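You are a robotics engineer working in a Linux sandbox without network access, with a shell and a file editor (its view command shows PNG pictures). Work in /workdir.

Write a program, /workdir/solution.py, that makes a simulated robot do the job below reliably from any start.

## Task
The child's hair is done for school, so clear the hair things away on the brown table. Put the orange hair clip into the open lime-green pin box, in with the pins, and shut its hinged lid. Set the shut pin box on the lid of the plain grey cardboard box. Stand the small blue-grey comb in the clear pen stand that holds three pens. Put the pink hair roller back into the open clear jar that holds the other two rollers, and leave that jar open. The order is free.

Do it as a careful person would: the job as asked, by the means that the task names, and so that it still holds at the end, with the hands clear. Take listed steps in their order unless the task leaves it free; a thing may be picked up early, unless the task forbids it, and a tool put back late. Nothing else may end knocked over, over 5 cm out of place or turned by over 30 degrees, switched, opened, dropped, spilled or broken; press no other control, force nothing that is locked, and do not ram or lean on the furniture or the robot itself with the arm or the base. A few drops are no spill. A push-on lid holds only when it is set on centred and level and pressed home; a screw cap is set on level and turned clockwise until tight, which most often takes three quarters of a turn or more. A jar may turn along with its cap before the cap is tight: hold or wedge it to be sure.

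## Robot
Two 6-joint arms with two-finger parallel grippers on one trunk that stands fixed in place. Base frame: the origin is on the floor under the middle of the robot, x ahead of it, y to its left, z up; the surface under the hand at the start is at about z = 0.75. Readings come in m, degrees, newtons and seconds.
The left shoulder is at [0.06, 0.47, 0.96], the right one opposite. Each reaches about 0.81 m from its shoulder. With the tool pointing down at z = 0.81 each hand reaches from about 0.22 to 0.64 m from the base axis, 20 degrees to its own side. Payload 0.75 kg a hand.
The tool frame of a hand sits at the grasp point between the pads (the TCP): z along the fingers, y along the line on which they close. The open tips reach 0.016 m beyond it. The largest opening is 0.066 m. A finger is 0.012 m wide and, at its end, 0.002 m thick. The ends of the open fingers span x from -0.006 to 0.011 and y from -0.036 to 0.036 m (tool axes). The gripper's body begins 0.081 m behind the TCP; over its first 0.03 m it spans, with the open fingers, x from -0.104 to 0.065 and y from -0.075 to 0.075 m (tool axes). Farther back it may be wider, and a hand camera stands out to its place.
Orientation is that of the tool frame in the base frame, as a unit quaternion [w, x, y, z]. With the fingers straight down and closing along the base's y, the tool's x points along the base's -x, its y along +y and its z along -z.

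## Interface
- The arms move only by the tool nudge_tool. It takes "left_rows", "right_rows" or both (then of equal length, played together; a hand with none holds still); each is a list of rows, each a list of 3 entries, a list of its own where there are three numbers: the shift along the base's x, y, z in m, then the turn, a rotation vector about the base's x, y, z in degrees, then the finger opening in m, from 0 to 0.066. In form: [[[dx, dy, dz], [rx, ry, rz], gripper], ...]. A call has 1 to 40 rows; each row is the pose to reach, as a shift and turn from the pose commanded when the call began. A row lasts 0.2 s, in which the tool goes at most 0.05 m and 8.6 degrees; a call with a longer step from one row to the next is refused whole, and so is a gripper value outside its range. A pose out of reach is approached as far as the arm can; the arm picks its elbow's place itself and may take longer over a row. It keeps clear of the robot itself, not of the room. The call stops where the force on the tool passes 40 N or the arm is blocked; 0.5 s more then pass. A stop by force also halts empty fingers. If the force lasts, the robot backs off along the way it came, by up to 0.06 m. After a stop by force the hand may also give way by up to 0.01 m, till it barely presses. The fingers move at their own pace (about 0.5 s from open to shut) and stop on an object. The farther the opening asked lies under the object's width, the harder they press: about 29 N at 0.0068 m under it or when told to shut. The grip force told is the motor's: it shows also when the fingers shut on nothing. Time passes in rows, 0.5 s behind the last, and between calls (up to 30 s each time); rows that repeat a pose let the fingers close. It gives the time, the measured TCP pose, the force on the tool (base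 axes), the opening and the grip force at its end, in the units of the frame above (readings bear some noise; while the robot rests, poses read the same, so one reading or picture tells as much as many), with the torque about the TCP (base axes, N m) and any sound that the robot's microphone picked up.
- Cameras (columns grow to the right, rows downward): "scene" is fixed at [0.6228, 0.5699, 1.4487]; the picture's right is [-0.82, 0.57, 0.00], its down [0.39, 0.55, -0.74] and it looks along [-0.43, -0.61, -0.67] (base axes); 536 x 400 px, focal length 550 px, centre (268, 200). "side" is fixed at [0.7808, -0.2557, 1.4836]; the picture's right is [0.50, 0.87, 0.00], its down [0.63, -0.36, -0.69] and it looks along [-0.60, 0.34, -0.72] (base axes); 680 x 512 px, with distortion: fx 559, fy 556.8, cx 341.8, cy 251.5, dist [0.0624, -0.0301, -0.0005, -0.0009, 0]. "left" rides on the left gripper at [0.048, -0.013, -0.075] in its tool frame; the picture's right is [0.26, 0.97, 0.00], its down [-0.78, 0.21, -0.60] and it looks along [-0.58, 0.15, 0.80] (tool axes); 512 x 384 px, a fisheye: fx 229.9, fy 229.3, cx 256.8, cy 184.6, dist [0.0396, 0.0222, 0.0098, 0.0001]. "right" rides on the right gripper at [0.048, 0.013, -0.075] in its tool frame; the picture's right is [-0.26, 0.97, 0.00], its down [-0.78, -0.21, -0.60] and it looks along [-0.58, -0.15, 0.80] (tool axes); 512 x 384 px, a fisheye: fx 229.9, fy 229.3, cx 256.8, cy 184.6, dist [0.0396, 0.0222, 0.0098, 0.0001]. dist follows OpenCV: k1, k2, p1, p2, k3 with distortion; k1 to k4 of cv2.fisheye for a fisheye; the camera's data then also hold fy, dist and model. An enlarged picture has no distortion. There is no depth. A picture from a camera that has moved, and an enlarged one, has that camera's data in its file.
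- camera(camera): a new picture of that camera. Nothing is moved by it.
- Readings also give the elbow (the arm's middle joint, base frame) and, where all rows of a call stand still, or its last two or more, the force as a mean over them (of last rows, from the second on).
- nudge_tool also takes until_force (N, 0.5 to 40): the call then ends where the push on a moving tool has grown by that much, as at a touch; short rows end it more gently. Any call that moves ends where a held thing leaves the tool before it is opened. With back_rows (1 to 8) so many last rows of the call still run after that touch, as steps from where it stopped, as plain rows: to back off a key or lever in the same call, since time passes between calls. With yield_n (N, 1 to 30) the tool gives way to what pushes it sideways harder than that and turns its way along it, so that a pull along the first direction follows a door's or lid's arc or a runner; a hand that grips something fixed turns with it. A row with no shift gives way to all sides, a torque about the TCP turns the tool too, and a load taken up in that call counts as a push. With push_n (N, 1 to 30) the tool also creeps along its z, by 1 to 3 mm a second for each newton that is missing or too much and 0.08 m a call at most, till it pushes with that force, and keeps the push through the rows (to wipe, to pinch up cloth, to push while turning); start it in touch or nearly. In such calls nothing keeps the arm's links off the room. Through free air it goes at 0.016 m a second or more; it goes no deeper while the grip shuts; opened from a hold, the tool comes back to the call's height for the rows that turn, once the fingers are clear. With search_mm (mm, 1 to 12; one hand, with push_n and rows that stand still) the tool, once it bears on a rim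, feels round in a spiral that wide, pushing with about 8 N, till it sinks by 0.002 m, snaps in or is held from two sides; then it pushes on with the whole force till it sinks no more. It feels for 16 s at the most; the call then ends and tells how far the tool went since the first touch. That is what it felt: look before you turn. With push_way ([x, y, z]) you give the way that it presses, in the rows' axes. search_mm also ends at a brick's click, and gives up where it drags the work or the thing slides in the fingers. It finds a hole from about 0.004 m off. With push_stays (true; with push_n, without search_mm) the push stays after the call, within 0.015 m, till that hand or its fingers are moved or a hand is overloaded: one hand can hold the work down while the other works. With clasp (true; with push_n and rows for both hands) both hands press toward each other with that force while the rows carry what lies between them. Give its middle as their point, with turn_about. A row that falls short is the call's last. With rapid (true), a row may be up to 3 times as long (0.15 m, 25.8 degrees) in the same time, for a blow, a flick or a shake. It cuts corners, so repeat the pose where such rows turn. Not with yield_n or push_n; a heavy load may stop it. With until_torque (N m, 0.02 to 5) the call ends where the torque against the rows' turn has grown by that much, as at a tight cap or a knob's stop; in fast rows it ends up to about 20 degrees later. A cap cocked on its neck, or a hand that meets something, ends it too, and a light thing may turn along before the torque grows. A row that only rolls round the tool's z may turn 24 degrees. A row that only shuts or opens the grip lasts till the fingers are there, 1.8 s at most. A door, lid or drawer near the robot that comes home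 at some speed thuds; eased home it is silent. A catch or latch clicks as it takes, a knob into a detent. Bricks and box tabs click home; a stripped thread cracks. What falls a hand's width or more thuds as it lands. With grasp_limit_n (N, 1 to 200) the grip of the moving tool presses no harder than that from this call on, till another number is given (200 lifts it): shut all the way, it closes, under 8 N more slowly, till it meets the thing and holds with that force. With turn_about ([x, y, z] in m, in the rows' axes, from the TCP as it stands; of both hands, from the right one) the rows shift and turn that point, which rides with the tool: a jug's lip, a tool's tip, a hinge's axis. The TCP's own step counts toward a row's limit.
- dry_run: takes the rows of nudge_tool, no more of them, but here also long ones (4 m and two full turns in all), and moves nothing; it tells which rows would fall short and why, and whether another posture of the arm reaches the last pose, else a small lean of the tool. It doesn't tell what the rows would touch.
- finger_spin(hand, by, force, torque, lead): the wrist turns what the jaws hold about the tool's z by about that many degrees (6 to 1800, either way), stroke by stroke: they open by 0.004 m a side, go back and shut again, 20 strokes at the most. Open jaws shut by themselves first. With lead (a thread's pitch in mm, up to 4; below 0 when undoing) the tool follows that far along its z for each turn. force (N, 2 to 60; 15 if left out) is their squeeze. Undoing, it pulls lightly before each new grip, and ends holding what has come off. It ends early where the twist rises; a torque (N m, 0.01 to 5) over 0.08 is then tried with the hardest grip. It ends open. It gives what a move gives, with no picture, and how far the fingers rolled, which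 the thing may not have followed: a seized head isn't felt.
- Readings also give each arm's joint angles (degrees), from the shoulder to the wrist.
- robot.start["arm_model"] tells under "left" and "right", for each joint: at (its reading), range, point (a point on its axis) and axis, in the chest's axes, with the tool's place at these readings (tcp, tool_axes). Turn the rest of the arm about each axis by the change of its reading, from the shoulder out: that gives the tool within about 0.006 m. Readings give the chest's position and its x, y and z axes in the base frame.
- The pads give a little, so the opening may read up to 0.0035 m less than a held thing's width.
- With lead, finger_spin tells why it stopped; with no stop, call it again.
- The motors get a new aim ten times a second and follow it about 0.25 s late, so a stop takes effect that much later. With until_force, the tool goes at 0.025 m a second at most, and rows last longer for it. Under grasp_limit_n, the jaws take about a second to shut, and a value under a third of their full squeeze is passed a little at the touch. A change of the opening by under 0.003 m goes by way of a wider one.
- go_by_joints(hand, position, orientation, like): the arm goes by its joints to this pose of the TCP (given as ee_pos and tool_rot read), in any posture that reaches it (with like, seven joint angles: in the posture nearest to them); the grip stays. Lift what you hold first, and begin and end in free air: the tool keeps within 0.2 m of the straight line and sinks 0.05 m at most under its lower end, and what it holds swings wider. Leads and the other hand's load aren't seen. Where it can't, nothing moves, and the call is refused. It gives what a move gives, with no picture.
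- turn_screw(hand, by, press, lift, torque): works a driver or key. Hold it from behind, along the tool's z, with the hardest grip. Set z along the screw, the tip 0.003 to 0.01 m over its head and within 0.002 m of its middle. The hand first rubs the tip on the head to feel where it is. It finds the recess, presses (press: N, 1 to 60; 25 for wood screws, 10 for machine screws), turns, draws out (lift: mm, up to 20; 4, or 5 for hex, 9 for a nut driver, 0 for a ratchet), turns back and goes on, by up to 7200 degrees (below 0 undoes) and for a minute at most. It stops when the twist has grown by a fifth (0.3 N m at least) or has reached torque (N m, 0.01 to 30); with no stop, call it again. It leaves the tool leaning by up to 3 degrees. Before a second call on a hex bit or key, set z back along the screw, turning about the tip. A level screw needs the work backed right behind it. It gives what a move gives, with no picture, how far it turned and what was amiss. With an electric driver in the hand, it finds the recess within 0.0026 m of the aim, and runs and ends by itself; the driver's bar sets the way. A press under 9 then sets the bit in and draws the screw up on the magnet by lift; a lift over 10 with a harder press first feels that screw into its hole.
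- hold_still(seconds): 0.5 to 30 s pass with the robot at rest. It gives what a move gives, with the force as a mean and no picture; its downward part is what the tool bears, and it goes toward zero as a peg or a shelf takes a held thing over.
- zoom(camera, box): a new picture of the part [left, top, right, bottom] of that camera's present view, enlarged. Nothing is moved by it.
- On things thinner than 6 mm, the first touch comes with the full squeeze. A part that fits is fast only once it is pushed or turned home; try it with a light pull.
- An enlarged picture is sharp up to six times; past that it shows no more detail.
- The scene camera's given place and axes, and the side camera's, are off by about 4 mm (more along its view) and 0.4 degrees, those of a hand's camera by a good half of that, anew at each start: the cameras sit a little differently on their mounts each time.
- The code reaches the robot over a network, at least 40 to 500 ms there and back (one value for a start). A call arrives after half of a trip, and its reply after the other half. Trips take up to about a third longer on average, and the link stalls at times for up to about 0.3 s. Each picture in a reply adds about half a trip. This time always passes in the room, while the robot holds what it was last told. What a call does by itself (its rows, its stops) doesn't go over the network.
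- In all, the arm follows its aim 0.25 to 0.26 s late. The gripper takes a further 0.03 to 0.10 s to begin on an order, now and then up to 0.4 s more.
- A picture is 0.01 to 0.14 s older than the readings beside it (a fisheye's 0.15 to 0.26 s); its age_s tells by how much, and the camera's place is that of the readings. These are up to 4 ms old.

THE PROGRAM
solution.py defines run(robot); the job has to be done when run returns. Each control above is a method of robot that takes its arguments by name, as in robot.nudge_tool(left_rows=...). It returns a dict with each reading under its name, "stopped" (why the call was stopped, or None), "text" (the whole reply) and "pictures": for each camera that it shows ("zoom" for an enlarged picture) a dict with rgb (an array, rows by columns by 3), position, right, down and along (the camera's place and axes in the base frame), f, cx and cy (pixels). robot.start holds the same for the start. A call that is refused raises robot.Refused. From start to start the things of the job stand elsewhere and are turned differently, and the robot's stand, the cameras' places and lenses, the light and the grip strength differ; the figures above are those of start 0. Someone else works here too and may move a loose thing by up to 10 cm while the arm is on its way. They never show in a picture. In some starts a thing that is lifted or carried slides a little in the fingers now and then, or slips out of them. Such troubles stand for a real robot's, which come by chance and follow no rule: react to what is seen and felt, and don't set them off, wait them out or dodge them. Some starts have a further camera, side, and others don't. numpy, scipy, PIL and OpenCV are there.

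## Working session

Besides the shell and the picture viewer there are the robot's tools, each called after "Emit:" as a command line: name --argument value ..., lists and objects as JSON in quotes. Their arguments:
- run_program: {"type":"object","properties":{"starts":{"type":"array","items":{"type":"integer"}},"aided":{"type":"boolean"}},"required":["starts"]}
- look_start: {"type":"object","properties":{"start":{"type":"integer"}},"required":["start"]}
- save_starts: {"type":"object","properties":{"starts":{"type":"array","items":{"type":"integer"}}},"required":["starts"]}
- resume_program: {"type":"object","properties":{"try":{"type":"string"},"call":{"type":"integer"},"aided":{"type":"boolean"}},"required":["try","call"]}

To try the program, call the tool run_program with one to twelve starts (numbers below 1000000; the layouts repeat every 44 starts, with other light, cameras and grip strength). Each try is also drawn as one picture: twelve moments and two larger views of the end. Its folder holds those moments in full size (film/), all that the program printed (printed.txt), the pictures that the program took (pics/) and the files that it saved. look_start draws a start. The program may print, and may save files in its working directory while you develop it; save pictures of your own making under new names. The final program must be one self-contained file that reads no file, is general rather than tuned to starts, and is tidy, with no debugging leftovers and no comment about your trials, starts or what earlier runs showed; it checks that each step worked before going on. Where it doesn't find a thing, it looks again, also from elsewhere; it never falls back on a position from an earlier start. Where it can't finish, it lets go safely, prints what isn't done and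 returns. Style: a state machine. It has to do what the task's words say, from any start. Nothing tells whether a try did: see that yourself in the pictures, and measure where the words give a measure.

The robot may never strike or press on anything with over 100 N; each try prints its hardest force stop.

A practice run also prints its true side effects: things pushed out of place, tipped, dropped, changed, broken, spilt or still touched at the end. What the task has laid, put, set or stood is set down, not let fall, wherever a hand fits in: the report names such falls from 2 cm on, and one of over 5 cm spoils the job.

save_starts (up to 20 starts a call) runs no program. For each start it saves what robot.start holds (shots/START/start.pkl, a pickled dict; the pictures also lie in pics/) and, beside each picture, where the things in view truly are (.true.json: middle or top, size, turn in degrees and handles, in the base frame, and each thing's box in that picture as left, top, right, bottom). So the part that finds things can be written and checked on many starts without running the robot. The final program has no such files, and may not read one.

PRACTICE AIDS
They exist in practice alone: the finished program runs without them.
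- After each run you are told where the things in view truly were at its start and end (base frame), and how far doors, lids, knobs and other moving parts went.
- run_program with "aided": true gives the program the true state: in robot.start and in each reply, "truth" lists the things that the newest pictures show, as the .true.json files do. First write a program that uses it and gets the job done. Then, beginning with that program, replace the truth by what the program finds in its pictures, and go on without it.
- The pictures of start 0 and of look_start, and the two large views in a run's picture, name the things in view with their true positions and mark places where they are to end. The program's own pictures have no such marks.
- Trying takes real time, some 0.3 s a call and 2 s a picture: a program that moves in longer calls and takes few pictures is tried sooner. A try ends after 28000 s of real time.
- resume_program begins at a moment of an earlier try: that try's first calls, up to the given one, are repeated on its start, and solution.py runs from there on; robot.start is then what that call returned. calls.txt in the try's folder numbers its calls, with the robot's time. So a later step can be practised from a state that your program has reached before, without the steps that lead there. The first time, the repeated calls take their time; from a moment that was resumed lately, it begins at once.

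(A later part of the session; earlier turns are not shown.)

```bash
cd /workdir; cat src/60_plan.py; cat src/40_things.py
```

```text
# ---------------------------------------------------------------- choosing grasps and places

# The hand behind its fingers: the rail, the camera, the housing opposite it and the wrist, as low and high corners.
HAND_BOXES = np.array([[[-0.031, -0.077, -0.119], [0.028, 0.077, -0.088]], [[0, -0.03, -0.125], [0.062, 0.03, -0.086]],
                       [[-0.118, -0.025, -0.16], [0, 0.025, -0.103]], [[-0.038, -0.035, -0.29], [0.032, 0.035, -0.119]]])
HAND_CORNERS = np.vstack([grid(*box.T) for box in HAND_BOXES])
# The robot's base plate and shoulders, with the margin that it keeps from them.
ROBOT_BODY = np.vstack([grid(np.arange(0.06, 0.18, 0.028), np.arange(-0.55, 0.56, 0.02), [0.79, 0.83, 0.868]),
                        grid([0.125], np.outer([1, -1], np.arange(0.41, 0.54, 0.02)).ravel(), np.arange(0.89, 1.05, 0.02))])
RISE, STAND_OFF = 0.03 * UP, 0.055
SLANTS = np.vstack([np.zeros(3), 0.6 * turn(2, np.arange(8) * np.pi / 4)[:, :, 0]])

# Hand poses in a thing's frame with a cost each, the opening to come with, and the thing's width between the pads.
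Grasps = namedtuple("Grasps", "hands costs opening width")
# Poses for a thing, each with a cost and the shift to where its way in begins, and how far the fingers may open there.
Places = namedtuple("Places", "poses costs rises play")
Plan = namedtuple("Plan", "cost arm grasp place rise")
NO_PLAN = Plan(np.inf, None, None, None, None)


def hand_gap(hands, opening, points):
    """How far each hand pose stays from the points and, but for its fingertips, from the table."""
    p, R = hands.p.reshape(-1, 3), hands.R.reshape(-1, 3, 3)
    fingers = grid([-0.0052, 0.0052], [-opening / 2, opening / 2], [0])
    gaps = np.minimum((R[:, 2] @ HAND_CORNERS.T).min(1), (R[:, 2] @ fingers.T).min(1) + 0.02) + p[:, 2] - TABLE
    for part in (np.s_[i:i + 24] for i in range(0, len(p), 24)):
        middles = p[part] - 0.13 * R[part, :, 2]
        near = points[(np.abs(points - middles.mean(0)) < 0.18 + np.ptp(middles, axis=0)).all(1)]
        if len(near):
            axes = np.float32(R[part].transpose(2, 0, 1))
            x, y, z = axes @ np.float32(near.T) - (axes * np.float32(p[part])).sum(-1, keepdims=True)
            y, back = np.abs(y), np.clip(-z, 0, 0.058)
            out = y - opening / 2
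            beside = 0.95 * (np.abs(x) - 0.0052 - 0.335 * back + 0.2 * np.maximum(out, 0))
            across = np.maximum(0.05 * back - out, 0.9 * (out - 0.0023 - 0.455 * back))
            gap = np.maximum(np.maximum(beside, across), np.maximum(z, -0.1 - z))
            for low, high in np.float32(HAND_BOXES):
                gap = np.minimum(gap, np.maximum(np.maximum(np.maximum(low[0] - x, x - high[0]), y - high[1]),
                                                 np.maximum(low[2] - z, z - high[2])))
            gaps[part] = np.minimum(gaps[part], gap.min(1))
    return gaps.reshape(hands.p.shape[:-1])


def gap_cost(gap):
    return np.where(gap > 0, 6 * np.clip(1 - gap / 0.009, 0, 1) ** 2 + 0.5 * np.clip(1 - gap / 0.025, 0, 1), np.inf)


def lowering_cost(hands, rises, opening, points):
    """The cost of how near the hands come to the points on their way in to these poses."""
    rises = np.broadcast_to(rises, hands.p.shape)
    _, first, same = np.unique(np.round(np.c_[hands.p * 2000, hands.R.reshape(-1, 9) * 50, rises * 200]), axis=0,
                               return_index=True, return_inverse=True)
    hands, rises, gaps = hands[first], rises[first], np.ones(len(first))
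    for share in np.linspace(0, 1, 2 + int(norm(rises).max() / 0.02)) ** 1.5:
        left = gaps > 0
        gaps[left] = np.minimum(gaps[left], hand_gap(hands[left].shifted(share * rises[left]), opening, points))
    return gap_cost(gaps)[same.ravel()]


def reach_cost(arm, hands, rises=RISE):
    """The cost of how near the arm comes to its limits, and of how poorly its camera sees the table."""
    low, high = arm.joints_for(hands), arm.joints_for(hands.shifted(rises))
    slack = np.where(np.abs(high - low).max(-1) < 1, np.minimum(arm.slack(low), arm.slack(high)), -1)
    view = np.arccos(np.clip(-hands.R[..., 2, :] @ arm.mount.R[:, 2], -1, 1))
    return np.where(slack > 0, 2 * np.clip(1 - slack / (14 * RAD), 0, 1) ** 2 + strain(low) + 0.3 * view ** 4, np.inf)


def pinches(spots, pitches, rolls=(0,)):
    """Hand poses and their costs; a spot is where the lowest fingertip corner's level is met, and a heading."""
    index, flip, pitch, roll = grid(range(len(spots)), [0, np.pi], np.array(pitches) * RAD, np.array(rolls) * RAD).T
    spots = np.array(spots, float)[index.astype(int)]
    R = turn(2, spots[:, 3] + flip) @ turn(0, roll) @ turn(1, pitch) @ DOWNWARD
    lift = 0.0052 * np.abs(np.sin(pitch)) + 0.012 * np.abs(np.sin(roll))
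    return Pose(spots[:, :3] + lift[:, None] * UP, R), 0.5 * pitch ** 2 + (roll / (11 * RAD)) ** 2


def grasps_of(name, seen):
    """The ways to take a thing as it stands or lies."""
    pose, pitches = seen.pose, range(-50, 51, 5)

    def spot(x, y, z, heading=0.0):
        return [*pose.apply(np.array([[x, y, z]]))[0], pose.yaw + heading]

    if name == "comb":
        ends = [spot(side * (COMB_LENGTH / 2 - 0.011), 0, 0) for side in (1, -1)]
        (hands, costs), opening, width = pinches(ends, pitches), 0.048, COMB_WIDTH
    elif name == "clip":
        middle = [*spot(-0.002, 0, 0.005)[:2], pose.apply(SHAPES[name].body())[:, 2].min() + 0.001, pose.yaw]
        (hands, costs), opening, width = pinches([middle], pitches, range(-18, 19, 6)), 0.028, 0.012
    elif name == "roller" and upright(pose):
        top = pose.apply(ROLLER[np.argsort(pose.apply(ROLLER)[:, 2])[20:]]).mean(0) - 0.01 * UP
        spots = [[*top, heading] for heading in np.arange(12) * np.pi / 12]
        (hands, costs), opening, width = pinches(spots, range(-42, 43, 6)), 0.044, 2 * ROLLER_RADIUS
    elif name == "roller":
        ends = [[*spot(0, 0, z)[:2], spot(0, 0, z)[2] - 0.006, np.arctan2(pose.R[1, 2], pose.R[0, 2])]
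                for z in (0.01, ROLLER_HEIGHT - 0.01)]
        (hands, costs), opening, width = pinches(ends, pitches), 0.044, 2 * ROLLER_RADIUS
    elif seen.angle < 10 * RAD:
        beside_tab = [spot(side * x, 0.0007, z) for side in (1, -1) for x, z in ((0.01, 0.005), (0.015, 0.008), (0.02, 0.011))]
        (hands, costs), opening, width = pinches(beside_tab, pitches), FULLY_OPEN, 0.059
        costs += ((pose.inv() @ hands).p[:, 0] / 0.015) ** 4 / 3
    else:
        # The open box is taken by a wall, with the pads upright: a twist as they close would toss the pins.
        sides = [spot(side * 0.03, y, 0.011, np.pi / 2) for side in (1, -1) for y in (-0.014, -0.005)]
        front = [spot(x, -0.0267, 0.011) for x in (-0.015, 0, 0.015)]
        (hands, costs), opening, width = pinches(sides + front, range(-54, 55, 3)), 0.018, 0.0025
    return Grasps(pose.inv() @ hands, costs, opening, width)


def picking_costs(arm, grasps, pose, points):
    hands = pose @ grasps.hands
    costs = grasps.costs + reach_cost(arm, hands)
    able = np.isfinite(costs)
    if able.any():
        costs[able] += lowering_cost(hands[able], RISE, grasps.opening, points)
    return costs


def placing_costs(arm, grasps, places, points, wanted=True):
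    """The cost of each place, one a column, for each wanted grasp."""
    hands = places.poses[None] @ grasps.hands[:, None]
    costs = np.where(np.reshape(wanted, (-1, 1)), places.costs + reach_cost(arm, hands, places.rises), np.inf)
    able = np.isfinite(costs)
    if able.any():
        costs[able] += lowering_cost(hands[able], places.rises[able.nonzero()[1]], grasps.width + places.play, points)
    return costs


def room(poses, body, points, way=UP):
    """How far a thing stays from the points on its way in to each pose, all of them at one height."""
    above = points[points[:, 2] > poses[0].apply(body)[:, 2].min()]
    flat = np.eye(3) - np.outer(way, way)
    return cKDTree(above @ flat).query(poses.apply(body) @ flat)[0].min(-1)


def varied(poses, costs, rises, play, turns=Pose()[None]):
    """Each of the poses in each of the thing's own equivalent turns."""
    a, b = grid(np.flatnonzero(np.isfinite(costs)), range(len(turns))).astype(int).T
    return Places(poses[a] @ turns[b], costs[a], np.broadcast_to(rises, poses.p.shape)[a], play)


def about(middle, *rotations):
    """Every combination of the rotations, as turns about the middle point."""
    R = np.array([np.linalg.multi_dot([np.eye(3), *combination]) for combination in itertools.product(*rotations)])
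    return Pose(middle, R) @ Pose(-np.array(middle))


HALF_TURNS = [turn(axis, [0, np.pi]) for axis in range(3)]
ROLLER_TURNS = about([0, 0, ROLLER_HEIGHT / 2], turn(2, np.arange(24) * np.pi / 12), HALF_TURNS[0])


def places_in_jar(jar, points):
    """Beside the other rollers: in where there is most room, then a little towards the middle for the fingers."""
    spots = grid(*[np.arange(-0.02, 0.0201, 0.001)] * 2)
    spots = spots[norm(spots) < 0.02]
    gaps = room(jar @ standing(*spots.T, z=JAR_FLOOR), circle(ROLLER_RADIUS, 0), points)
    entry = spots[gaps.argmax()]
    inwards, fall = grid([0, 0.002], np.arange(0.002, 0.018, 0.003)).T
    poses = jar @ standing(*(entry - inwards[:, None] * unit(entry)).T, z=JAR_FLOOR + fall)
    rises = (jar @ standing(*entry, z=JAR_HEIGHT + 0.02)).p - poses.p
    return varied(poses, (fall / 0.014) ** 2 + (inwards / 0.003) ** 2, rises, 0.004, ROLLER_TURNS)


def places_in_stand(stand, points):
    """Upright or leaning a little; room counts most at the rim, since lower down the pens and walls guide it."""
    points = points[norm(points - stand.p - 0.07 * UP) < 0.1]
    edge = np.linspace([COMB_LENGTH / 2, -COMB_WIDTH / 2, 0], [COMB_LENGTH / 2, COMB_WIDTH / 2, 0], 11)
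    middle = COMB_THICKNESS / 2 * UP
    spots = grid(np.arange(-0.029, 0.0291, 0.001), np.arange(-0.018, 0.0181, 0.003))
    found = []
    for yaw, lean, height in grid(np.arange(24) * np.pi / 12, [0, 10 * RAD], [0.002, 0.011, 0.019]):
        tilted = Pose(R=turn(1, lean + np.pi / 2)) @ Pose(-edge[5] - middle)
        poses = stand @ standing(0, 0, yaw, STAND_FLOOR + height) @ standing(*spots.T, z=0) @ tilted
        way = -poses.R[0, :, 0]
        deep, high = (room(poses, edge + middle, points[points[:, 2] > TABLE + level], way) - COMB_THICKNESS / 2
                      for level in (0, 0.055))
        costs = gap_cost(np.minimum(high, deep + 0.005)) + 0.1 * gap_cost(deep) + (height / 0.019) ** 2
        found.append((costs.min(), poses.p[costs.argmin()], poses.R[0], way * (STAND_HEIGHT + 0.015 - height)))
    costs, p, R, rises = map(np.array, zip(*found))
    costs[costs > costs.min() + 5] = np.inf
    return varied(Pose(p, R), costs, rises, 0.008, about(middle, HALF_TURNS[0], HALF_TURNS[2]))


def places_in_box(box, clip, points):
    lying = Pose([0, 0, 0.006], turn(2, -clip.yaw) @ clip.R) @ Pose([0, 0, -0.006])
    y, yaw, tip, roll = grid([-0.005, 0], np.arange(-45, 46, 15) * RAD, [-0.2, 0, 0.2], [-0.25, 0, 0.25]).T
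    height = BOX_FLOOR + 0.008 + 0.02 * np.abs(tip) + 0.008 * np.abs(roll)
    poses = box @ standing(0, y, yaw, height) @ Pose(R=turn(1, tip) @ turn(0, roll)) @ lying
    costs = 0.5 * gap_cost(room(poses, SHAPES["clip"].body(), points) - 0.001) + (tip / 0.2) ** 2 + (roll / 0.35) ** 2
    return varied(poses, costs, RISE, 0.007, about([0, 0, 0], HALF_TURNS[2]))


def places_on_grey_box(grey_box):
    yaw = np.arange(24) * np.pi / 12
    return varied(grey_box @ standing(0, 0, yaw, GREY_BOX_HEIGHT), 0.4 * np.sin(2 * yaw) ** 2, RISE, 0.007)


def best_plan(arms, grasps, pose, places, pick_points, place_points):
    """The cheapest way for one arm to take the thing from its pose to one of the places."""
    plans = []
    for arm in arms:
        picking = picking_costs(arm, grasps, pose, pick_points)
        costs = picking[:, None] + placing_costs(arm, grasps, places, place_points, picking < picking.min() + 5)
        g, p = np.nonzero(np.isfinite(costs))
        if len(g):
            swing = arm.joints_for(places.poses[p] @ grasps.hands[g]) - arm.joints_for(pose @ grasps.hands[g])
            costs = costs[g, p] + 0.15 * np.abs(swing).max(-1) ** 2
            best = costs.argmin()
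            plans.append(Plan(costs[best], arm, grasps.hands[g[best]], places.poses[p[best]], places.rises[p[best]]))
    return min(plans, key=lambda plan: plan.cost, default=NO_PLAN)


def cost_by_pose(arms, hands, costs, poses):
    """For a thing at each of the poses, the least cost over the arms and over the hand poses in its frame."""
    least = np.full(len(poses), np.inf)
    for arm, cost in zip(arms, costs):
        for index in np.argsort(cost)[:30]:
            if np.isfinite(cost[index]):
                least = np.minimum(least, cost[index] + reach_cost(arm, poses @ hands[index]))
    return least


def lid_sweep(angle):
    """A fingertip's way, in the pin box's frame, from behind the open lid round the hinge to the shut lid's top."""
    angles = (angle + 24 * RAD) * (1 - np.linspace(0, 1, 91) ** 1.3)
    return HINGE + turn(0, -angles) @ [0, -0.047, SHUT_HEIGHT - BOX_HEIGHT]


def plan_shutting(arms, box, points):
    """The cheapest arm and hand orientation to swing the lid shut with; the plan's place is where it sets out."""
    sweep = box.pose.apply(lid_sweep(box.angle))
    hands, costs = pinches([[0, 0, 0, box.pose.yaw + k * np.pi / 6] for k in range(6)], range(-45, 46, 15), (-12, 0, 12))
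    start = Pose(sweep[0], hands.R)
    costs = 0.5 * costs + lowering_cost(start, RISE, 0, np.vstack([points, box.pose.apply(SHAPES["pin box"].body(box.angle))]))
    costs += sum(gap_cost(hand_gap(Pose(tip, hands.R), 0, points)) for tip in sweep[[40, 65, 90]])
    costs += 3 * np.clip(hands.R[:, :, 2] @ box.pose.R[:, 1], 0, 1) ** 2
    plans = []
    for arm in arms:
        path = arm.joints_for(Pose(sweep[:, None], hands.R))
        total = costs + np.max([reach_cost(arm, Pose(tip, hands.R)) for tip in sweep[::18]], 0)
        total[np.ptp(path, axis=0).max(-1) > 1.2] = np.inf
        plans.append(Plan(total.min(), arm, None, start[total.argmin()], RISE))
    return min(plans, key=lambda plan: plan.cost)


def vantage(arm, target, distance, heading, points):
    """A hand pose that looks down at the target, as steeply as the arm can, with its cost."""
    tilt, further = grid(np.arange(0, 51, 10) * RAD, [0, 0.03, 0.06]).T
    R = turn(2, np.arctan2(*(target - arm.shoulder)[1::-1])) @ turn(1, -tilt) @ turn(2, heading) @ DOWNWARD
    hands = Pose(target + 0.015 * R[..., 0] - (distance + further)[:, None] * R[..., 2], R)
    joints = arm.joints_for(hands)
    able = (arm.slack(joints) > 2 * RAD) & (hand_gap(hands, FULLY_OPEN, points) > 0.025)
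    costs = np.where(able, tilt ** 2 + 5 * further + strain(joints), np.inf)
    return costs.min(), hands[costs.argmin()]


def clearance(hands, opening, load, points):
    """How far each hand pose keeps the hand and its load from the points and from the table."""
    carried = hands.apply(load)
    near = points[((points > carried.min((0, 1)) - 0.04) & (points < carried.max((0, 1)) + 0.04)).all(1)]
    gaps = cKDTree(np.vstack([near, [0, 0, 0]])).query(carried)[0]
    return np.minimum(np.minimum(gaps, carried[..., 2] - TABLE).min(-1), hand_gap(hands, opening, points))


def route(arm, goal, load, points, pace):
    """Joint positions up, across and down to the goal, no higher than it takes to keep the hand and its load clear."""
    def gaps(path):
        return clearance(arm.true_pose(path), arm.opening, load, points)

    def ease(q, slant):
        return np.minimum(gaps(arm.raised(q, 0.06, slant)), 0.014).mean() - 0.001 * norm(slant)

    ends, best = (arm.q, arm.joints_for(goal)), (0.004, None)
    slants = [SLANTS[0] if ease(q, SLANTS[0]) > 0.013 else max(SLANTS, key=lambda slant: ease(q, slant)) for q in ends]
    for level in TABLE + np.arange(0, 0.31, 0.025):
        up, down = (unstretched(arm.raised(q, max(level - pose.p[2], 0), slant))
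                    for q, pose, slant in zip(ends, (arm.pose, goal), slants))
        count = 2 * int(np.abs((down[-1] - up[-1]) * [1, 1, 1, 0.7, 0.7, 0.6]).max() / pace) + 3
        across = np.linspace(up[-1], down[-1], count)
        gap = gaps(across).min()
        if gap > best[0] and all(leg.min() > min(0.003, leg[0] - 0.001) for leg in (gaps(up), gaps(down))):
            best = gap, np.vstack([up[1:], across[::2], down[::-1]])
            if gap > 0.022:
                break
    if best[1] is None or arm.slack(ends[1]) < -2 * RAD:
        raise Trouble(f"the {arm.name} arm finds no clear way")
    return best[1]
# ---------------------------------------------------------------- the things: their shapes and how they look

def outline(length, width, radius, z):
    """A level rounded rectangle, centred, its length along x."""
    angles = (np.arange(4)[:, None] + np.linspace(0, 1, 5)).ravel() * np.pi / 2
    corners = np.repeat([[1, 1], [-1, 1], [-1, -1], [1, -1]], 5, 0) * [length / 2 - radius, width / 2 - radius]
    return np.c_[corners + radius * np.c_[np.cos(angles), np.sin(angles)], np.full(20, z)]


def circle(radius, z):
    return outline(2 * radius, 2 * radius, radius, z)


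def prism(length, width, radius, low, high):
    return np.vstack([outline(length, width, radius, z) for z in (low, high)])


def walls(solid, spacing=0.004):
    """Points on a prism's walls, closest together under its top."""
    loops = [np.vstack([loop, loop[:1]]) for loop in np.split(solid, 2)]
    run = np.r_[0, np.cumsum(norm(np.diff(loops[1], axis=0)) + 1e-9)]
    low, high = (np.stack([np.interp(np.arange(0, run[-1], spacing), run, c) for c in loop.T], -1) for loop in loops)
    shares = np.linspace(0, 1, 2 + int(norm(high[0] - low[0]) / 0.014))[:, None, None] ** 1.3
    return (high + shares * (low - high)).reshape(-1, 3)


def block(solid, spacing=0.004):
    """Points on a prism's walls and top."""
    top = solid[20:]
    inner = [walls(np.tile(top.mean(0) + (top - top.mean(0)) * k, (2, 1)), 2 * spacing) for k in (0.7, 0.35)]
    return np.unique(np.vstack([walls(solid, spacing), *inner]), axis=0)


def greenness(view):
    r, g, b = view.relative().transpose(2, 0, 1)
    return np.clip(np.minimum(g - b, 2.5 * (g - r) + 0.3) - 0.12, 0, None)


def orangeness(view):
    r, g, b = view.relative().transpose(2, 0, 1)
    return 2 * np.clip(np.minimum(r - g, 1.5 * (g - b)) - 0.06, 0, None)


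def blueness(view):
    light, rg, gb = view.cue(View.tones)
    return 5 * np.clip(np.minimum(-gb, -1.5 * rg), -0.1, 0.5) - np.clip(light - 0.3, 0, 1)


def deep_blue(view):
    _, rg, gb = view.cue(View.tones)
    return (gb < -0.2) & (rg < -0.19)


def pinkness(view):
    light, rg, gb = view.cue(View.tones)
    return 0.5 * light + 4 * np.clip(np.minimum(-gb, rg + 0.25), -0.1, 0.25)


def paleness(view):
    light, rg, _ = view.cue(View.tones)
    return light + 2 * np.clip(-rg, 0, 0.3)


def brightness(view):
    return view.cue(View.tones)[0]


def haze(view):
    light, rg, _ = view.cue(View.tones)
    return light + 8 * np.clip(-rg, -0.1, 0.25)


class Shape:
    """A thing's model, with its origin under its middle.

    The cue is high on the thing and low around it. Solids are convex and known by their silhouettes; rims are
    level loops, with the sign of the cue's step from outside to inside; a lid is solids that swing on the hinge.
    The body is points on its surface.
    It looks the same after a turn by 1 / turns of a circle; 0 stands for a round thing.
    """

    def __init__(self, cue, solids=(), rims=(), body=None, turns=2, lid=()):
        self.cue, self.solids, self.rims, self.turns, self.lid = cue, list(solids), list(rims), turns, lid
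        self.points = walls(solids[0]) if body is None else body
        self.girth = np.ptp(self.points[:, :2], axis=0).min() / 2

    def parts(self, angle):
        return self.solids + [swung(part, angle) for part in self.lid] + [rim for rim, _ in self.rims]

    def body(self, angle=0.0):
        return np.vstack([self.points, swung(LID_BODY, angle)]) if self.lid else self.points


def swung(points, angle):
    """Points of the pin box's lid, given from its hinge, with the lid open by the angle."""
    return Pose(HINGE, turn(0, -angle)).apply(points)


HINGE = np.array([0, 0.030, 0.02])
BOX_HEIGHT, BOX_FLOOR, SHUT_HEIGHT, AJAR = 0.02, 0.004, 0.0267, 5 * RAD
BOX = prism(0.0625, 0.0557, 0.0078, 0, BOX_HEIGHT)
LID = prism(0.064, 0.057, 0.0078, 0.001, 0.0067) - [0, 0.0306, 0]
TAB = prism(0.018, 0.007, 0.0005, 0.001, 0.0035) - [0, 0.061, 0]
BARREL = prism(0.04, 0.004, 0.0005, -0.002, 0.002)
LID_BODY = np.vstack([block(LID), walls(TAB, 0.002), grid([-0.005, 0, 0.005], [-0.06], [-0.006, -0.002])])
CLIP_JAW = np.array([[x, side * y, z] for side in (1, -1)
                     for x, y, z in ((-0.0245, 0.0066, 0.012), (0, 0.0066, 0.0075), (0.025, 0.0055, 0.0025))])
COMB_LENGTH, COMB_WIDTH, COMB_THICKNESS = 0.0977, 0.0288, 0.003
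GREY_BOX_HEIGHT = 0.063
ROLLER_RADIUS, ROLLER_HEIGHT = 0.011, 0.06
ROLLER = prism(0.022, 0.022, ROLLER_RADIUS, 0, ROLLER_HEIGHT)
RING = [(circle(0.0114, ROLLER_HEIGHT), 1), (circle(0.008, ROLLER_HEIGHT), -1)]
JAR_HEIGHT, JAR_FLOOR = 0.089, 0.004
STAND_SIDE, STAND_HEIGHT, STAND_FLOOR = 0.0687, 0.077, 0.003
DIVIDERS = [prism(0.002, 0.064, 0, STAND_FLOOR, 0.07) + [0.003, 0, 0],
            prism(0.035, 0.002, 0, STAND_FLOOR, 0.07) + [-0.0145, 0.0155, 0]]

# The red, the orange and the lilac pen: how well a colour fits, and from what height up it has that colour.
PEN_LENGTH, PEN_RADIUS = 0.133, 0.0042
PEN_COLOURS = ((lambda rg, gb: 2 * np.minimum(rg - 0.3, 1 - 4 * gb), 0.088),
               (lambda rg, gb: 5 * np.minimum(rg + 0.05, gb), 0.088),
               (lambda rg, gb: 14 * np.min([-gb - 0.05, rg - gb + 0.04, 0.1 - rg], 0), 0.0))

SHAPES = {
    "pin box": Shape(greenness, [BOX], turns=1, lid=[LID, TAB, BARREL],
                     body=np.vstack([walls(BOX), walls(prism(0.0575, 0.051, 0.0055, 0.01, BOX_HEIGHT), 0.003)])),
    "clip": Shape(orangeness, [np.vstack([outline(0.05, 0.0115, 0.0005, 0), CLIP_JAW])], turns=1,
                  body=walls(prism(0.05, 0.012, 0.0005, 0, 0.008), 0.003)),
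    "comb": Shape(blueness, [prism(COMB_LENGTH, COMB_WIDTH, 0.001, 0, COMB_THICKNESS)]),
    "grey box": Shape(paleness, rims=[(outline(0.092, 0.072, 0.001, GREY_BOX_HEIGHT), 1)],
                      body=block(prism(0.092, 0.072, 0.001, 0, GREY_BOX_HEIGHT), 0.008)),
    "roller": Shape(pinkness, [ROLLER], turns=0, body=walls(ROLLER, 0.003)),
    "lying roller": Shape(pinkness, rims=[(outline(ROLLER_HEIGHT, 0.024, 0.001, ROLLER_RADIUS), 1)], body=ROLLER),
    "ring": Shape(brightness, rims=RING, turns=0, body=walls(ROLLER, 0.003)),
    "jar": Shape(haze, [np.vstack([circle(0.0335, 0), circle(0.0325, 0.088)])], turns=0,
                 body=np.vstack([walls(prism(0.067, 0.067, 0.0335, 0, JAR_HEIGHT), 0.008),
                                 walls(prism(0.061, 0.061, 0.0305, 0.08, JAR_HEIGHT), 0.003)])),
    "stand": Shape(haze, [prism(STAND_SIDE, STAND_SIDE, 0.003, 0, STAND_HEIGHT)], turns=4,
                   body=np.vstack([walls(prism(STAND_SIDE, STAND_SIDE, 0.003, 0, STAND_HEIGHT), 0.008),
                                   walls(prism(0.0637, 0.0637, 0.001, 0.075, STAND_HEIGHT), 0.003)])),
    "dividers": Shape(haze, DIVIDERS, turns=1, body=np.vstack([walls(d, 0.003) for d in DIVIDERS])),
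}
```

```bash
cd /workdir; cat src/30_arm.py; cat src/70_scene.py
```

```text
# ---------------------------------------------------------------- arms

# A hand's frame has the tool's axes and its origin midway between the fingertips.
TIPS = Pose([0.003, 0, 0.016])
FULLY_OPEN, FIRST_TOUCH, SQUEEZE = 0.066, 2, 20

# A finger by distance from its tip: half its width, and its inner and outer face beyond half the opening.
FINGER = np.array([[0.0, 0.0052, 0.0, 0.0023], [0.01, 0.0083, 0.0007, 0.007], [0.03, 0.0145, 0.002, 0.0165],
                   [0.05, 0.0205, 0.003, 0.025], [0.062, 0.026, 0.003, 0.027], [0.1, 0.026, 0.003, 0.027]])
TIP_OUTLINE = np.array([[0.0109, 0.0166, -0.03], [0.0052, 0.0023, 0], [0.0052, 0, 0], [-0.0045, 0, 0],
                        [-0.0147, 0.0027, -0.03]])


# In an arm with a straighter elbow than this, friction alone reads as a large force while shoulder and elbow turn
# against each other.
STRETCHED = 48 * RAD


def bent(q, least):
    """Joint positions drawn in towards the shoulder until the elbow is bent by at least so much."""
    return q + np.maximum(least - q[..., 2:3], 0) * [0, -0.43, 1, 0, -0.57, 0]


def unstretched(path):
    """The path, continued until the arm is no longer stretched: up by the shoulder, then down by the elbow."""
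    last, lack = path[-1], STRETCHED - path[-1, 2]
    if lack <= 0:
        return path
    lifted = last + [0, -0.43 * lack - 0.01, -0.005, 0, 0.43 * lack, 0]
    return np.vstack([path, np.linspace(last, lifted, 5)[1:], np.linspace(lifted, bent(last, STRETCHED), 6)[1:]])


def strain(q):
    """The cost of a stretched arm."""
    return 3 * np.clip((STRETCHED + 8 * RAD - q[..., 2]) / (20 * RAD), 0, None) ** 2


class Arm:
    """One arm: its kinematics, what its joints' friction does, and how far its readings are off."""

    def __init__(self, robot, name):
        self.robot, self.name = robot, name
        model = robot.start["arm_model"][name]
        point = np.array(model["point"])
        self.shoulder = point[1] + robot.start["chest position"]
        upper = point[3] - point[1]
        self.lengths = norm(upper), norm(point[5] - point[3]), norm(np.array(model["tcp"]) - point[5])
        self.crook = np.arctan2(norm(upper[:2]), upper[2]) - model["at"][1] * RAD
        low, high = np.array(model["range"])[[0, 1, 3, 4, 5, 6]].T
        self.low = np.maximum(low + 4, [-180, -180, 29, -180, 12, -180]) * RAD
        self.high = (high - [4, 2.5, 25, 4, 4, 4]) * RAD
        self.clicked = False
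        self.read(robot.start)
        self.asked = min(self.opening, FULLY_OPEN)
        self.mount = (self.reading @ TIPS).inv() @ View(robot.start["pictures"][name]).pose

        # Friction: a joint's aim leads it the way it last moved, and must cross a dead band to turn it round.
        self.band = np.array([0.14, 1.05, 0.5, 0.15, 0.25, 0.15]) * RAD
        self._assume_rest(np.array([0, 0.6, 0, 0, 0, 0]))

        # Joint offsets (6), the map's frame against the base (6), the camera's mount (6), sag (2).
        self.errors = np.zeros(20)
        self.error_cov = np.diag(np.r_[[3 * RAD] * 6, [0.006] * 3, [0.4 * RAD] * 3,
                                       [0.0025] * 3, [0.25 * RAD] * 3, [1.5 * RAD] * 2] ** 2)
        tcp = self._slopes(lambda e: self.true_pose(self.q, e))[:3] * (np.arange(20) < 6)
        self.errors, self.error_cov = kalman(self.errors, self.error_cov, tcp, np.zeros(3), 0.006 ** 2 * np.eye(3))

    def read(self, reply):
        w, x, y, z = reply[self.name + "_tool_rot"]
        self.reading = Pose(reply[self.name + "_ee_pos"], Rotation.from_quat([x, y, z, w]).as_matrix())
        self.q = self.inverse(self.reading)
        self.opening = reply[self.name + "_opening"]
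        self.clicked = self.clicked or "click" in str(reply.get("heard"))

    # Kinematics of the TCP, in the robot's own frame.

    def _links(self, q):
        swing = turn(2, q[..., 0])
        upper, fore = swing @ turn(1, q[..., 1] + self.crook), swing @ turn(1, q[..., 1] + q[..., 2])
        return upper, fore, fore @ turn(2, q[..., 3]) @ turn(1, q[..., 4]) @ turn(2, q[..., 5])

    def forward(self, q):
        links = self._links(q)
        return Pose(self.shoulder + sum(n * M[..., 2] for n, M in zip(self.lengths, links)), links[2])

    def skeleton(self, q):
        """Shoulder, elbow, wrist and TCP."""
        steps = [n * M[..., 2] for n, M in zip(self.lengths, self._links(q))]
        return self.shoulder + np.cumsum(np.stack([0 * steps[0]] + steps, -2), -2)

    def inverse(self, pose):
        a, b, c = self.lengths
        wrist = pose.p - c * pose.R[..., 2] - self.shoulder
        bend = np.arccos(np.clip((norm(wrist) ** 2 - a * a - b * b) / (2 * a * b), -1, 1))
        lean = np.arctan2(norm(wrist[..., :2]), wrist[..., 2]) - np.arctan2(b * np.sin(bend), a + b * np.cos(bend))
        swing = np.arctan2(wrist[..., 1], wrist[..., 0])
        W = (turn(2, swing) @ turn(1, lean + bend)).swapaxes(-1, -2) @ pose.R
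        return np.stack([swing, lean - self.crook, bend + self.crook, np.arctan2(W[..., 1, 2], W[..., 0, 2]),
                         np.arccos(np.clip(W[..., 2, 2], -1, 1)), np.arctan2(W[..., 2, 1], -W[..., 2, 0])], -1)

    def slack(self, q):
        """How far the joints are from their limits, a straight elbow and a straight wrist; below 0 is out."""
        return np.minimum(q - self.low, self.high - q).min(-1)

    # The hand's true pose, in the map's frame.

    def _load(self, q):
        """Gravity's pull on each joint, about 1 in a middling posture."""
        upper, fore = np.sin(q[..., 1] + self.crook), np.sin(q[..., 1] + q[..., 2])
        return np.stack(np.broadcast_arrays(0, upper + 0.6 * fore, fore, 0, 0, 0), -1)

    def _offsets(self, q, errors):
        return errors[:6] + (self._load(q) - 1) * np.r_[0, errors[18:], 0, 0, 0]

    @staticmethod
    def _map_frame(errors):
        middle = Pose([0.45, 0, TABLE])
        return middle.nudged(errors[6:12]) @ middle.inv()

    def true_pose(self, q, errors=None):
        errors = self.errors if errors is None else errors
        return self._map_frame(errors) @ self.forward(q + self._offsets(q, errors)) @ TIPS

    def joints_for(self, pose):
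        q = self.inverse(self._map_frame(self.errors).inv() @ pose @ TIPS.inv())
        return q - self._offsets(q, self.errors)

    def raised(self, q, rise, slant=0):
        """Joint positions on the hand's way up, at first on a slant, as nearly as the joints allow."""
        heights = np.linspace(0, rise, 2 + int(rise / 0.014))[:, None]
        path = self.joints_for(self.true_pose(q).shifted(heights * UP + np.minimum(heights, 0.05) * slant))
        path = bent(np.where(np.abs(path - q).max(0) < 1.2, path, q), min(q[2] - 0.5 * RAD, STRETCHED))
        return np.clip(path, np.minimum(self.low, q), np.maximum(self.high, q))

    @property
    def pose(self):
        return self.true_pose(self.q)

    def lens_pose(self, errors=None):
        """The camera's pose in the hand's frame."""
        return self.mount.nudged((self.errors if errors is None else errors)[12:18])

    def _camera(self, errors):
        return self.true_pose(self.q, errors) @ self.lens_pose(errors)

    def _slopes(self, pose_of):
        here = pose_of(self.errors)
        return np.array([here.step_to(pose_of(self.errors + e)) for e in 1e-5 * np.eye(20)]).T / 1e-5

    def hide_in(self, view):
        """Marks what this arm covers in a fixed camera's picture."""
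        joints, cube = self.skeleton(self.q), grid(*[[-1, 1]] * 3)
        for a, b in zip(joints[:2], joints[1:]):
            view.hide(np.vstack([a + 0.05 * cube, b + 0.05 * cube]))
        view.hide(self.pose.apply(np.vstack([cube * [0.085, 0.075, 0.05] + [-0.03, 0, -0.15],
                                             cube * [0.015, 0.045, 0.005], cube * 0.04 + [0, 0, -0.22]])))

    def hide_fingers(self, view):
        """Marks what the fingers and their rail cover in this hand's own picture."""
        own = view.at(self.lens_pose())
        back, half, inner, outer = np.array([np.interp(np.arange(0, 0.1, 0.005), FINGER[:, 0], c) for c in FINGER.T])
        for side in (-1, 1):
            own.hide(np.vstack([np.stack([s * (x + 0.0004), side * (self.opening / 2 + y), 0.0004 - back], -1)
                                for s in (-1, 1) for x, y in ((half, inner), (0.003 + 0.55 * half, outer))]))
        rows, columns = np.indices(view.hidden.shape)
        view.hidden[(rows > 0.8 * len(rows)) | (np.hypot(columns - view.c[0], rows - view.c[1]) > 1.1 * view.f[0])] = 1

    def find_fingertips(self, views):
        """Learns how the camera sits on its mount from the outline of the fully open fingers."""
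        red, _, blue = np.mean([v.rgb for v in views], 0, dtype=np.float32).transpose(2, 0, 1)
        backdrop = blur(np.minimum(red + 1.5 * np.abs(red - blue), 190), 0.7)
        own, shift = views[0].at(self.lens_pose()), np.zeros(3)
        for span, count in ((0.007, 19), (0.001, 7), (0.0003, 7)):
            shifts = shift + grid(*[np.linspace(-span, span, count)] * 3)
            contrast = 0
            for side, (start, points) in itertools.product((1, -1), ((0, 16), (2, 6), (3, 16))):
                ends = (TIP_OUTLINE[start:start + 2] + [0, FULLY_OPEN / 2, 0]) * [1, side, 1]
                px = np.float32(own.project(np.linspace(*ends, points + 2)[1:-1] - shifts[:, None]))
                out = np.float32(side * unit(px[:, -1:] - px[:, :1])[..., ::-1] * [-1, 1])
                outside, inside = (cv2.remap(backdrop, px + s * out, None, cv2.INTER_LINEAR) for s in (1, -1))
                contrast = contrast + (outside - inside).sum(1)
            shift = shifts[contrast.argmax()]
        H = self._slopes(lambda e: self.lens_pose(e).inv())[:3]
        self.errors, self.error_cov = kalman(self.errors, self.error_cov, H, -shift @ own.pose.R,
                                             0.0004 ** 2 * np.eye(3))

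    def locate(self, view, table):
        """Finds the true pose of this hand's picture on the map and learns the arm's errors from it."""
        self.reading = view.pose @ (TIPS @ self.mount).inv()
        self.q = self.inverse(self.reading)
        self.hide_fingers(view)
        H, before = self._slopes(self._camera), self.errors
        found = table.locate(view.at(self._camera(before)), H @ self.error_cov @ H.T)
        if found:
            noise = found[1] + np.diag([0.0002 ** 2] * 3 + [(0.06 * RAD) ** 2] * 3)
            for _ in range(2):
                H = self._slopes(self._camera)
                miss = self._camera(self.errors).step_to(found[0]) + H @ (self.errors - before)
                self.errors, cov = kalman(before, self.error_cov, H, miss, noise)
            self.error_cov = cov
        view.pose = self._camera(self.errors)
        return found is not None

    # Moving.

    def _without_droop(self, q):
        return q - self._load(q) * np.array([0, 1.2, 0.4, 0, 0, 0]) * RAD

    def _assume_rest(self, way):
        self.way, self.lead = way, way * self.band
        self.aim = self.forward(self._without_droop(self.q) + self.lead)

    def _send(self, aims, **options):
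        """Plays the joints' aims as rows, in as many calls as that takes; gives why it stopped, if it did."""
        poses = self.forward(np.array(aims))
        index = 0
        while index < len(poses):
            rows, last = [], np.zeros(6)
            while index < len(poses) and len(rows) < 36 and norm(last[3:]) < 110 * RAD:
                step = self.aim.step_to(poses[index])
                parts = int(max(norm(step[:3] - last[:3]) / 0.048, norm(step[3:] - last[3:]) / (8.2 * RAD))) + 1
                rows += list(np.linspace(last, step, parts + 1)[1:])
                last, index = step, index + 1
            rows = [[r[:3].tolist(), (r[3:] / RAD).tolist(), self.asked] for r in rows]
            reply = self.robot.nudge_tool(**{self.name + "_rows": rows}, **options)
            self.read(reply)
            self.aim = poses[index - 1]
            if reply["stopped"]:
                return reply["stopped"]
        return None

    def follow(self, path, touching=False, retries=4):
        """Runs through joint positions, with the aims leading by as much as friction holds the joints back."""
        start = self.q
        way, last, aims = self.way, start, []
        for q in path:
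            moves = np.abs(q - last) > 0.05 * RAD
            way, last = np.where(moves, np.sign(q - last), way), np.where(moves, q, last)
            aims.append(self._without_droop(q) + self.lead + (way - self.way) * self.band)
        stopped = self._send(aims)
        travel = np.abs(self.q - start)
        self.error_cov[range(6), range(6)] += (0.12 * RAD) ** 2 * np.minimum(travel / (15 * RAD), 3)
        self.error_cov[range(6, 9), range(6, 9)] += 0.0004 ** 2 * min(travel.max() / (15 * RAD), 3)
        if stopped:
            self._assume_rest(np.zeros(6))
            if "force" in stopped and self.q[2] < STRETCHED + 4 * RAD and retries and not touching:
                return self.follow(path[norm(path - self.q).argmin():], retries=retries - 1)
            raise Trouble(f"the {self.name} arm stopped: {stopped}")
        self.way, self.lead = way, aims[-1] - self._without_droop(path[-1] if touching else self.q)

    def line_to(self, goal, speed=0.012):
        """The joint positions along a straight line; speed is in metres a row."""
        step = self.pose.step_to(goal)
        count = int(max(norm(step[:3]) / speed, norm(step[3:]) / (5 * RAD))) + 1
        return self.joints_for(self.pose.nudged(np.linspace(0, 1, count + 1)[1:, None] * step))

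    def move(self, goal, speed=0.012, within=None, touching=False):
        """Goes straight to the goal; with within, corrects until it is that near, height counting half."""
        path = self.line_to(goal, speed)
        if self.slack(path).min() < min(-2 * RAD, self.slack(self.q) - RAD):
            raise Trouble(f"the {self.name} arm can't reach along that line")
        self.follow(path, touching)
        for _ in range(4 if within else 0):
            if norm((goal.p - self.pose.p) * [1, 1, 0.5]) < within:
                break
            self.follow(self.line_to(goal, 0.002))

    def grip(self, opening, force=SQUEEZE):
        """Sets the fingers and waits for them; gives the opening that they reach."""
        self.asked = float(np.clip(opening, 0, FULLY_OPEN))
        rows = [[[0, 0, 0], [0, 0, 0], self.asked]] * 3
        for _ in range(2):
            reply = self.robot.nudge_tool(**{self.name + "_rows": rows}, grasp_limit_n=force)
            self.read(reply)
            if not reply["stopped"]:
                break
            self._assume_rest(np.zeros(6))
        return self.opening

    def open(self):
        if self.asked < FULLY_OPEN:
            self.grip(FULLY_OPEN)

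    def touch_down(self, farthest):
        """Sinks in short moves until the hand or its load bears on something; tells whether it does."""
        start = self.pose
        for depth in np.arange(0.003, farthest, 0.003):
            self.move(start.shifted(-depth * UP), 0.003, touching=True)
            if self.pose.p[2] > start.p[2] - depth + 0.0028:
                return True
        return False


# ---------------------------------------------------------------- what is known of the table

# The least quality at which a fit counts as the thing, in the order in which things are looked for.
CONVINCING = {"pin box": 0.25, "grey box": 0.25, "jar": 0.2, "stand": 0.2, "comb": 0.28, "clip": 0.15, "roller": 0.22}
HOLDERS = {"roller": "jar", "comb": "stand", "clip": "pin box", "pin box": "grey box"}
ON_ITS_SIDE = Pose([0, 0, ROLLER_RADIUS], turn(1, np.pi / 2)) @ Pose([0, 0, -ROLLER_HEIGHT / 2])
PEN_CAPS = grid(*[np.arange(-0.05, 0.05, 0.003)] * 2, np.arange(0.09, 0.125, 0.008))
STAND_INSIDE = grid(*[np.arange(-0.03, 0.031, 0.003)] * 2, np.arange(0.02, 0.08, 0.006))
EVERYWHERE = np.array([0.42, 0.04]), np.array([0.25, 0.44])
NOTHING = Sighting(Pose(), 0.0, 0.0)


def best_of(sightings):
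    return max(sightings, key=lambda seen: seen.quality, default=NOTHING)


def shape_of(name, pose):
    return SHAPES["ring" if name == "roller" and upright(pose) else name]


def regions(name, views):
    """Where to look for a thing, as middles and spans: for a clear holder, around what it holds."""
    if name == "jar":
        return [(seen.pose.p, 0.02) for seen in candidates(views, SHAPES["ring"], 4, *EVERYWHERE, TABLE + JAR_FLOOR)]
    if name == "stand":
        xs, ys = (np.arange(middle - span, middle + span, 0.003) for middle, span in zip(*EVERYWHERE))
        caps = np.max([strength(views, orangeness, grid(xs, ys, [TABLE + z]).reshape(len(xs), -1, 3))
                       for z in np.arange(0.095, 0.125, 0.006)], 0)
        return [(np.array([xs[i], ys[j]]), 0.035) for i, j in peaks(caps, 4, 20)]
    return [EVERYWHERE]


def rings_in(views, jar):
    """The rollers that stand in the jar."""
    rough = candidates(views, SHAPES["ring"], 5, jar.p, 0.025, TABLE + JAR_FLOOR)
    fine = [fit(views, SHAPES["ring"], seen.pose, on_table(0.001, 0)) for seen in rough]
    rings = []
    for seen in sorted(fine, key=lambda seen: -seen.quality):
        if (seen.quality > 0.18 and norm(seen.pose.p - jar.p) < 0.025
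                and all(norm(seen.pose.p - ring.p) > 0.018 for ring in rings)):
            rings.append(seen.pose)
    return rings


class Scene:
    """The job's things with what they hold, and the heights of everything else."""

    def __init__(self):
        self.table = TableMap()
        self.things, self.contents = {}, {}
        self.latched = False
        self.clutter = ROBOT_BODY

    def pose(self, name):
        if name not in self.things:
            raise Trouble(f"the {name} has not been found")
        return self.things[name].pose

    def body(self, name, lid_swing=1.0):
        points = SHAPES[name].body(self.things[name].angle * lid_swing)
        return self.pose(name).apply(np.vstack([points, self.contents.get(name, points[:0])]))

    def points(self, *but):
        return np.vstack([self.clutter] + [self.body(name) for name in self.things if name not in but])

    def is_apart(self, name):
        """Tells whether the thing is known to be away from its holder."""
        return name in self.things and norm((self.pose(name).p - self.pose(HOLDERS[name]).p)[:2]) > 0.04

    def _vacant(self, name, pose):
        return all(norm((pose.p - seen.pose.p)[:2]) > 0.8 * (SHAPES[name].girth + SHAPES[other].girth)
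                   for other, seen in self.things.items() if other != name)

    def _guesses(self, name, views, near, span, lying=False):
        """Rough sightings of a thing, in each way that it may be turned."""
        form = name if name != "roller" else "lying roller" if lying else "ring"
        quarters = {"pin box": range(4), "clip": (0, 2)}.get(name, [0])
        angles = np.array([0, 35, 70, 100]) * RAD if name == "pin box" and not self.latched else [0.0]
        rough = [seen for seen in candidates(views, SHAPES[form], 6, near, span) if self._vacant(name, seen.pose)]
        return [Sighting(seen.pose @ standing(0, 0, quarter * np.pi / 2, 0) @ (ON_ITS_SIDE if lying else Pose()), angle, 0)
                for seen in rough[:4] if seen.quality > 0.6 * rough[0].quality for quarter in quarters for angle in angles]

    def refit(self, name, views, seen, spread=1.0):
        shape = shape_of(name, seen.pose)
        twist = 0 if shape.turns == 0 and upright(seen.pose) else 4 * RAD
        return fit(views, shape, seen.pose, on_table(0.003, twist) * spread, seen.angle, 0 if self.latched else 6 * RAD * spread)

    def _best_guess(self, name, views, guesses):
        """The best fit among the guesses; the jar must hold rollers and the stand pens."""
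        found = [self.refit(name, views, guess, 1.5) for guess in guesses]
        if name == "jar":
            found = [seen for seen in found if rings_in(views, seen.pose)]
        if name == "stand":
            found = [seen for seen in found if strength(views, orangeness, seen.pose.apply(PEN_CAPS)[None]).max() > 0.1]
        return best_of(found)

    def find(self, name, views):
        """Looks for a thing anywhere within reach; tells whether it is there."""
        self.things.pop(name, None)
        self.latched &= name != "pin box"
        for lying in (False, True)[:1 + (name == "roller")]:
            guesses = [guess for region in regions(name, views) for guess in self._guesses(name, views, *region, lying)]
            seen = self._best_guess(name, views, guesses)
            if seen.quality > CONVINCING[name]:
                self.things[name] = seen
                return True
        return False

    def follow(self, name, views):
        """Finds a thing again at or near its last place; tells whether it is there."""
        last = self.things[name]
        here = self.refit(name, views, last)
        away = [guess for guess in self._guesses(name, views, last.pose.p, 0.12, not upright(last.pose))
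                if norm((guess.pose.p - here.pose.p)[:2]) > 0.005 or here.quality < 1.3 * CONVINCING[name]]
        there = self._best_guess(name, views, away)
        seen = there if there.quality > 1.15 * here.quality else here
        if seen.quality < CONVINCING[name] * (0.7 if seen is here else 1):
            return False
        step = 2 * np.pi / (SHAPES[name].turns or 360)
        back = step * np.round(wrap(last.pose.yaw - seen.pose.yaw) / step) if upright(seen.pose) else 0
        self.things[name] = seen._replace(pose=seen.pose @ standing(0, 0, back, 0))
        return True

    def confirm(self, name, view):
        """Tells whether the view plainly shows the thing in its place."""
        seen = self.refit(name, [view], self.things[name])
        if seen.quality < CONVINCING[name] or norm(seen.pose.p - self.pose(name).p) > 0.003:
            return False
        self.things[name] = seen
        return True

    def is_stowed(self, name, views):
        """Tells whether the thing is seen where it is to end."""
        holder = self.pose(HOLDERS[name])
        if name == "roller":
            return self.study_jar(views) > 2
        if name == "comb":
            return max(strength([view], deep_blue, holder.apply(STAND_INSIDE)[None]).mean() for view in views) > 0.03
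        floor, tilt = (BOX_FLOOR, 8) if name == "clip" else (GREY_BOX_HEIGHT, 1)
        rough = [seen.pose @ standing(0, 0, yaw, 0) for seen in candidates(views, SHAPES[name], 2, holder.p, 0.025, TABLE + floor)
                 for yaw in np.arange(0, 2 * np.pi, np.pi if name == "clip" else np.pi / 2)]
        seen = best_of(fit(views, SHAPES[name], pose, pivoting(pose, pose, [0.003, 0.003, 0.001], [tilt, tilt, 5]))
                       for pose in rough)
        if seen.quality < CONVINCING[name]:
            return False
        self.things[name], placed = seen, holder.inv() @ seen.pose
        if name == "clip":
            return (np.abs(placed.apply(SHAPES[name].solids[0])) < [0.0315, 0.028, 0.027]).all()
        return (np.abs(placed.p[:2]) < [0.025, 0.018]).all()

    def study_jar(self, views):
        """Notes where the rollers in the jar stand; gives their number."""
        jar = self.pose("jar")
        rings = rings_in(views, jar)
        if len(rings) >= 2:
            self.contents["jar"] = np.vstack([(jar.inv() @ ring).apply(SHAPES["roller"].body()) for ring in rings])
        return len(rings)

    def study_stand(self, views):
        """Notes which way round the stand's dividers are and how its pens lean."""
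        turned = [self.pose("stand") @ standing(0, 0, quarter * np.pi / 2, 0) for quarter in range(4)]
        stand = max(turned, key=lambda pose: fit(views, SHAPES["dividers"], pose, on_table(0.0006, 0.3 * RAD)).quality)
        pens = [np.linspace(foot, top, 30)[:, None] + circle(PEN_RADIUS, 0)[::3] for foot, top in find_pens(views, stand)]
        self.things["stand"] = self.things["stand"]._replace(pose=stand)
        self.contents["stand"] = np.vstack([SHAPES["dividers"].body(), np.reshape(pens, (-1, 3))])

    def stow(self, name):
        """Counts a thing among its holder's contents from now on."""
        if name in self.things:
            points = self.pose(HOLDERS[name]).inv().apply(self.body(name))
            self.contents[HOLDERS[name]] = np.vstack([points, self.contents.get(HOLDERS[name], points[:0])])
            del self.things[name]

    def map_clutter(self, views):
        """Whatever no picture sees bare wood through is taken as filled, from the table up."""
        xs, ys, zs = np.arange(0.18, 0.82, 0.004), np.arange(-0.44, 0.56, 0.004), np.arange(0.002, 0.14, 0.005)
        voxels = grid(xs, ys, TABLE + zs).reshape(len(xs), -1, 3)
        free = sum(view.sample(cv2.erode(np.float32(view.bare()), np.ones((2, 2))), voxels) > 0.98 for view in views)
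        heights = 0.005 * np.cumprod(free.reshape(len(xs), len(ys), -1) == 0, 2).sum(2)
        cells = grid(xs, ys)
        known = cKDTree(np.vstack([[0, 0, 0]] + [self.body(name) for name in self.things])[:, :2]).query(cells)[0] < 0.014
        known = binary_fill_holes(known.reshape(heights.shape))
        heights *= ~known & self.table.covers(cells, 0.02).reshape(heights.shape)
        heights = heights[:len(xs) // 2 * 2, :len(ys) // 2 * 2].reshape(len(xs) // 2, 2, -1, 2).max((1, 3)).ravel()
        tops = np.c_[grid(xs[1::2] - 0.002, ys[1::2] - 0.002), heights]
        columns = np.vstack([tops - depth * UP for depth in np.arange(0, 0.14, 0.04)])
        self.clutter = np.vstack([ROBOT_BODY, columns[columns[:, 2] > 0.001] + TABLE * UP])

    def free_spots(self, name):
        """Poses on the bare table with room for the thing, and a cost for each that falls with the room."""
        spots = grid(np.arange(0.22, 0.6, 0.02), np.arange(-0.3, 0.4, 0.02))
        radius = norm(SHAPES[name].points[:, :2]).max()
        gaps = cKDTree(self.points(name)[:, :2]).query(spots)[0] - radius
        good = (gaps > 0.012) & self.table.covers(spots, radius + 0.035)
        index, yaw = grid(np.flatnonzero(good), np.arange(12) * np.pi / 6).T
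        return standing(*spots[index.astype(int)].T, yaw), 3 * np.clip(1 - gaps[index.astype(int)] / 0.07, 0, 1) ** 2
```

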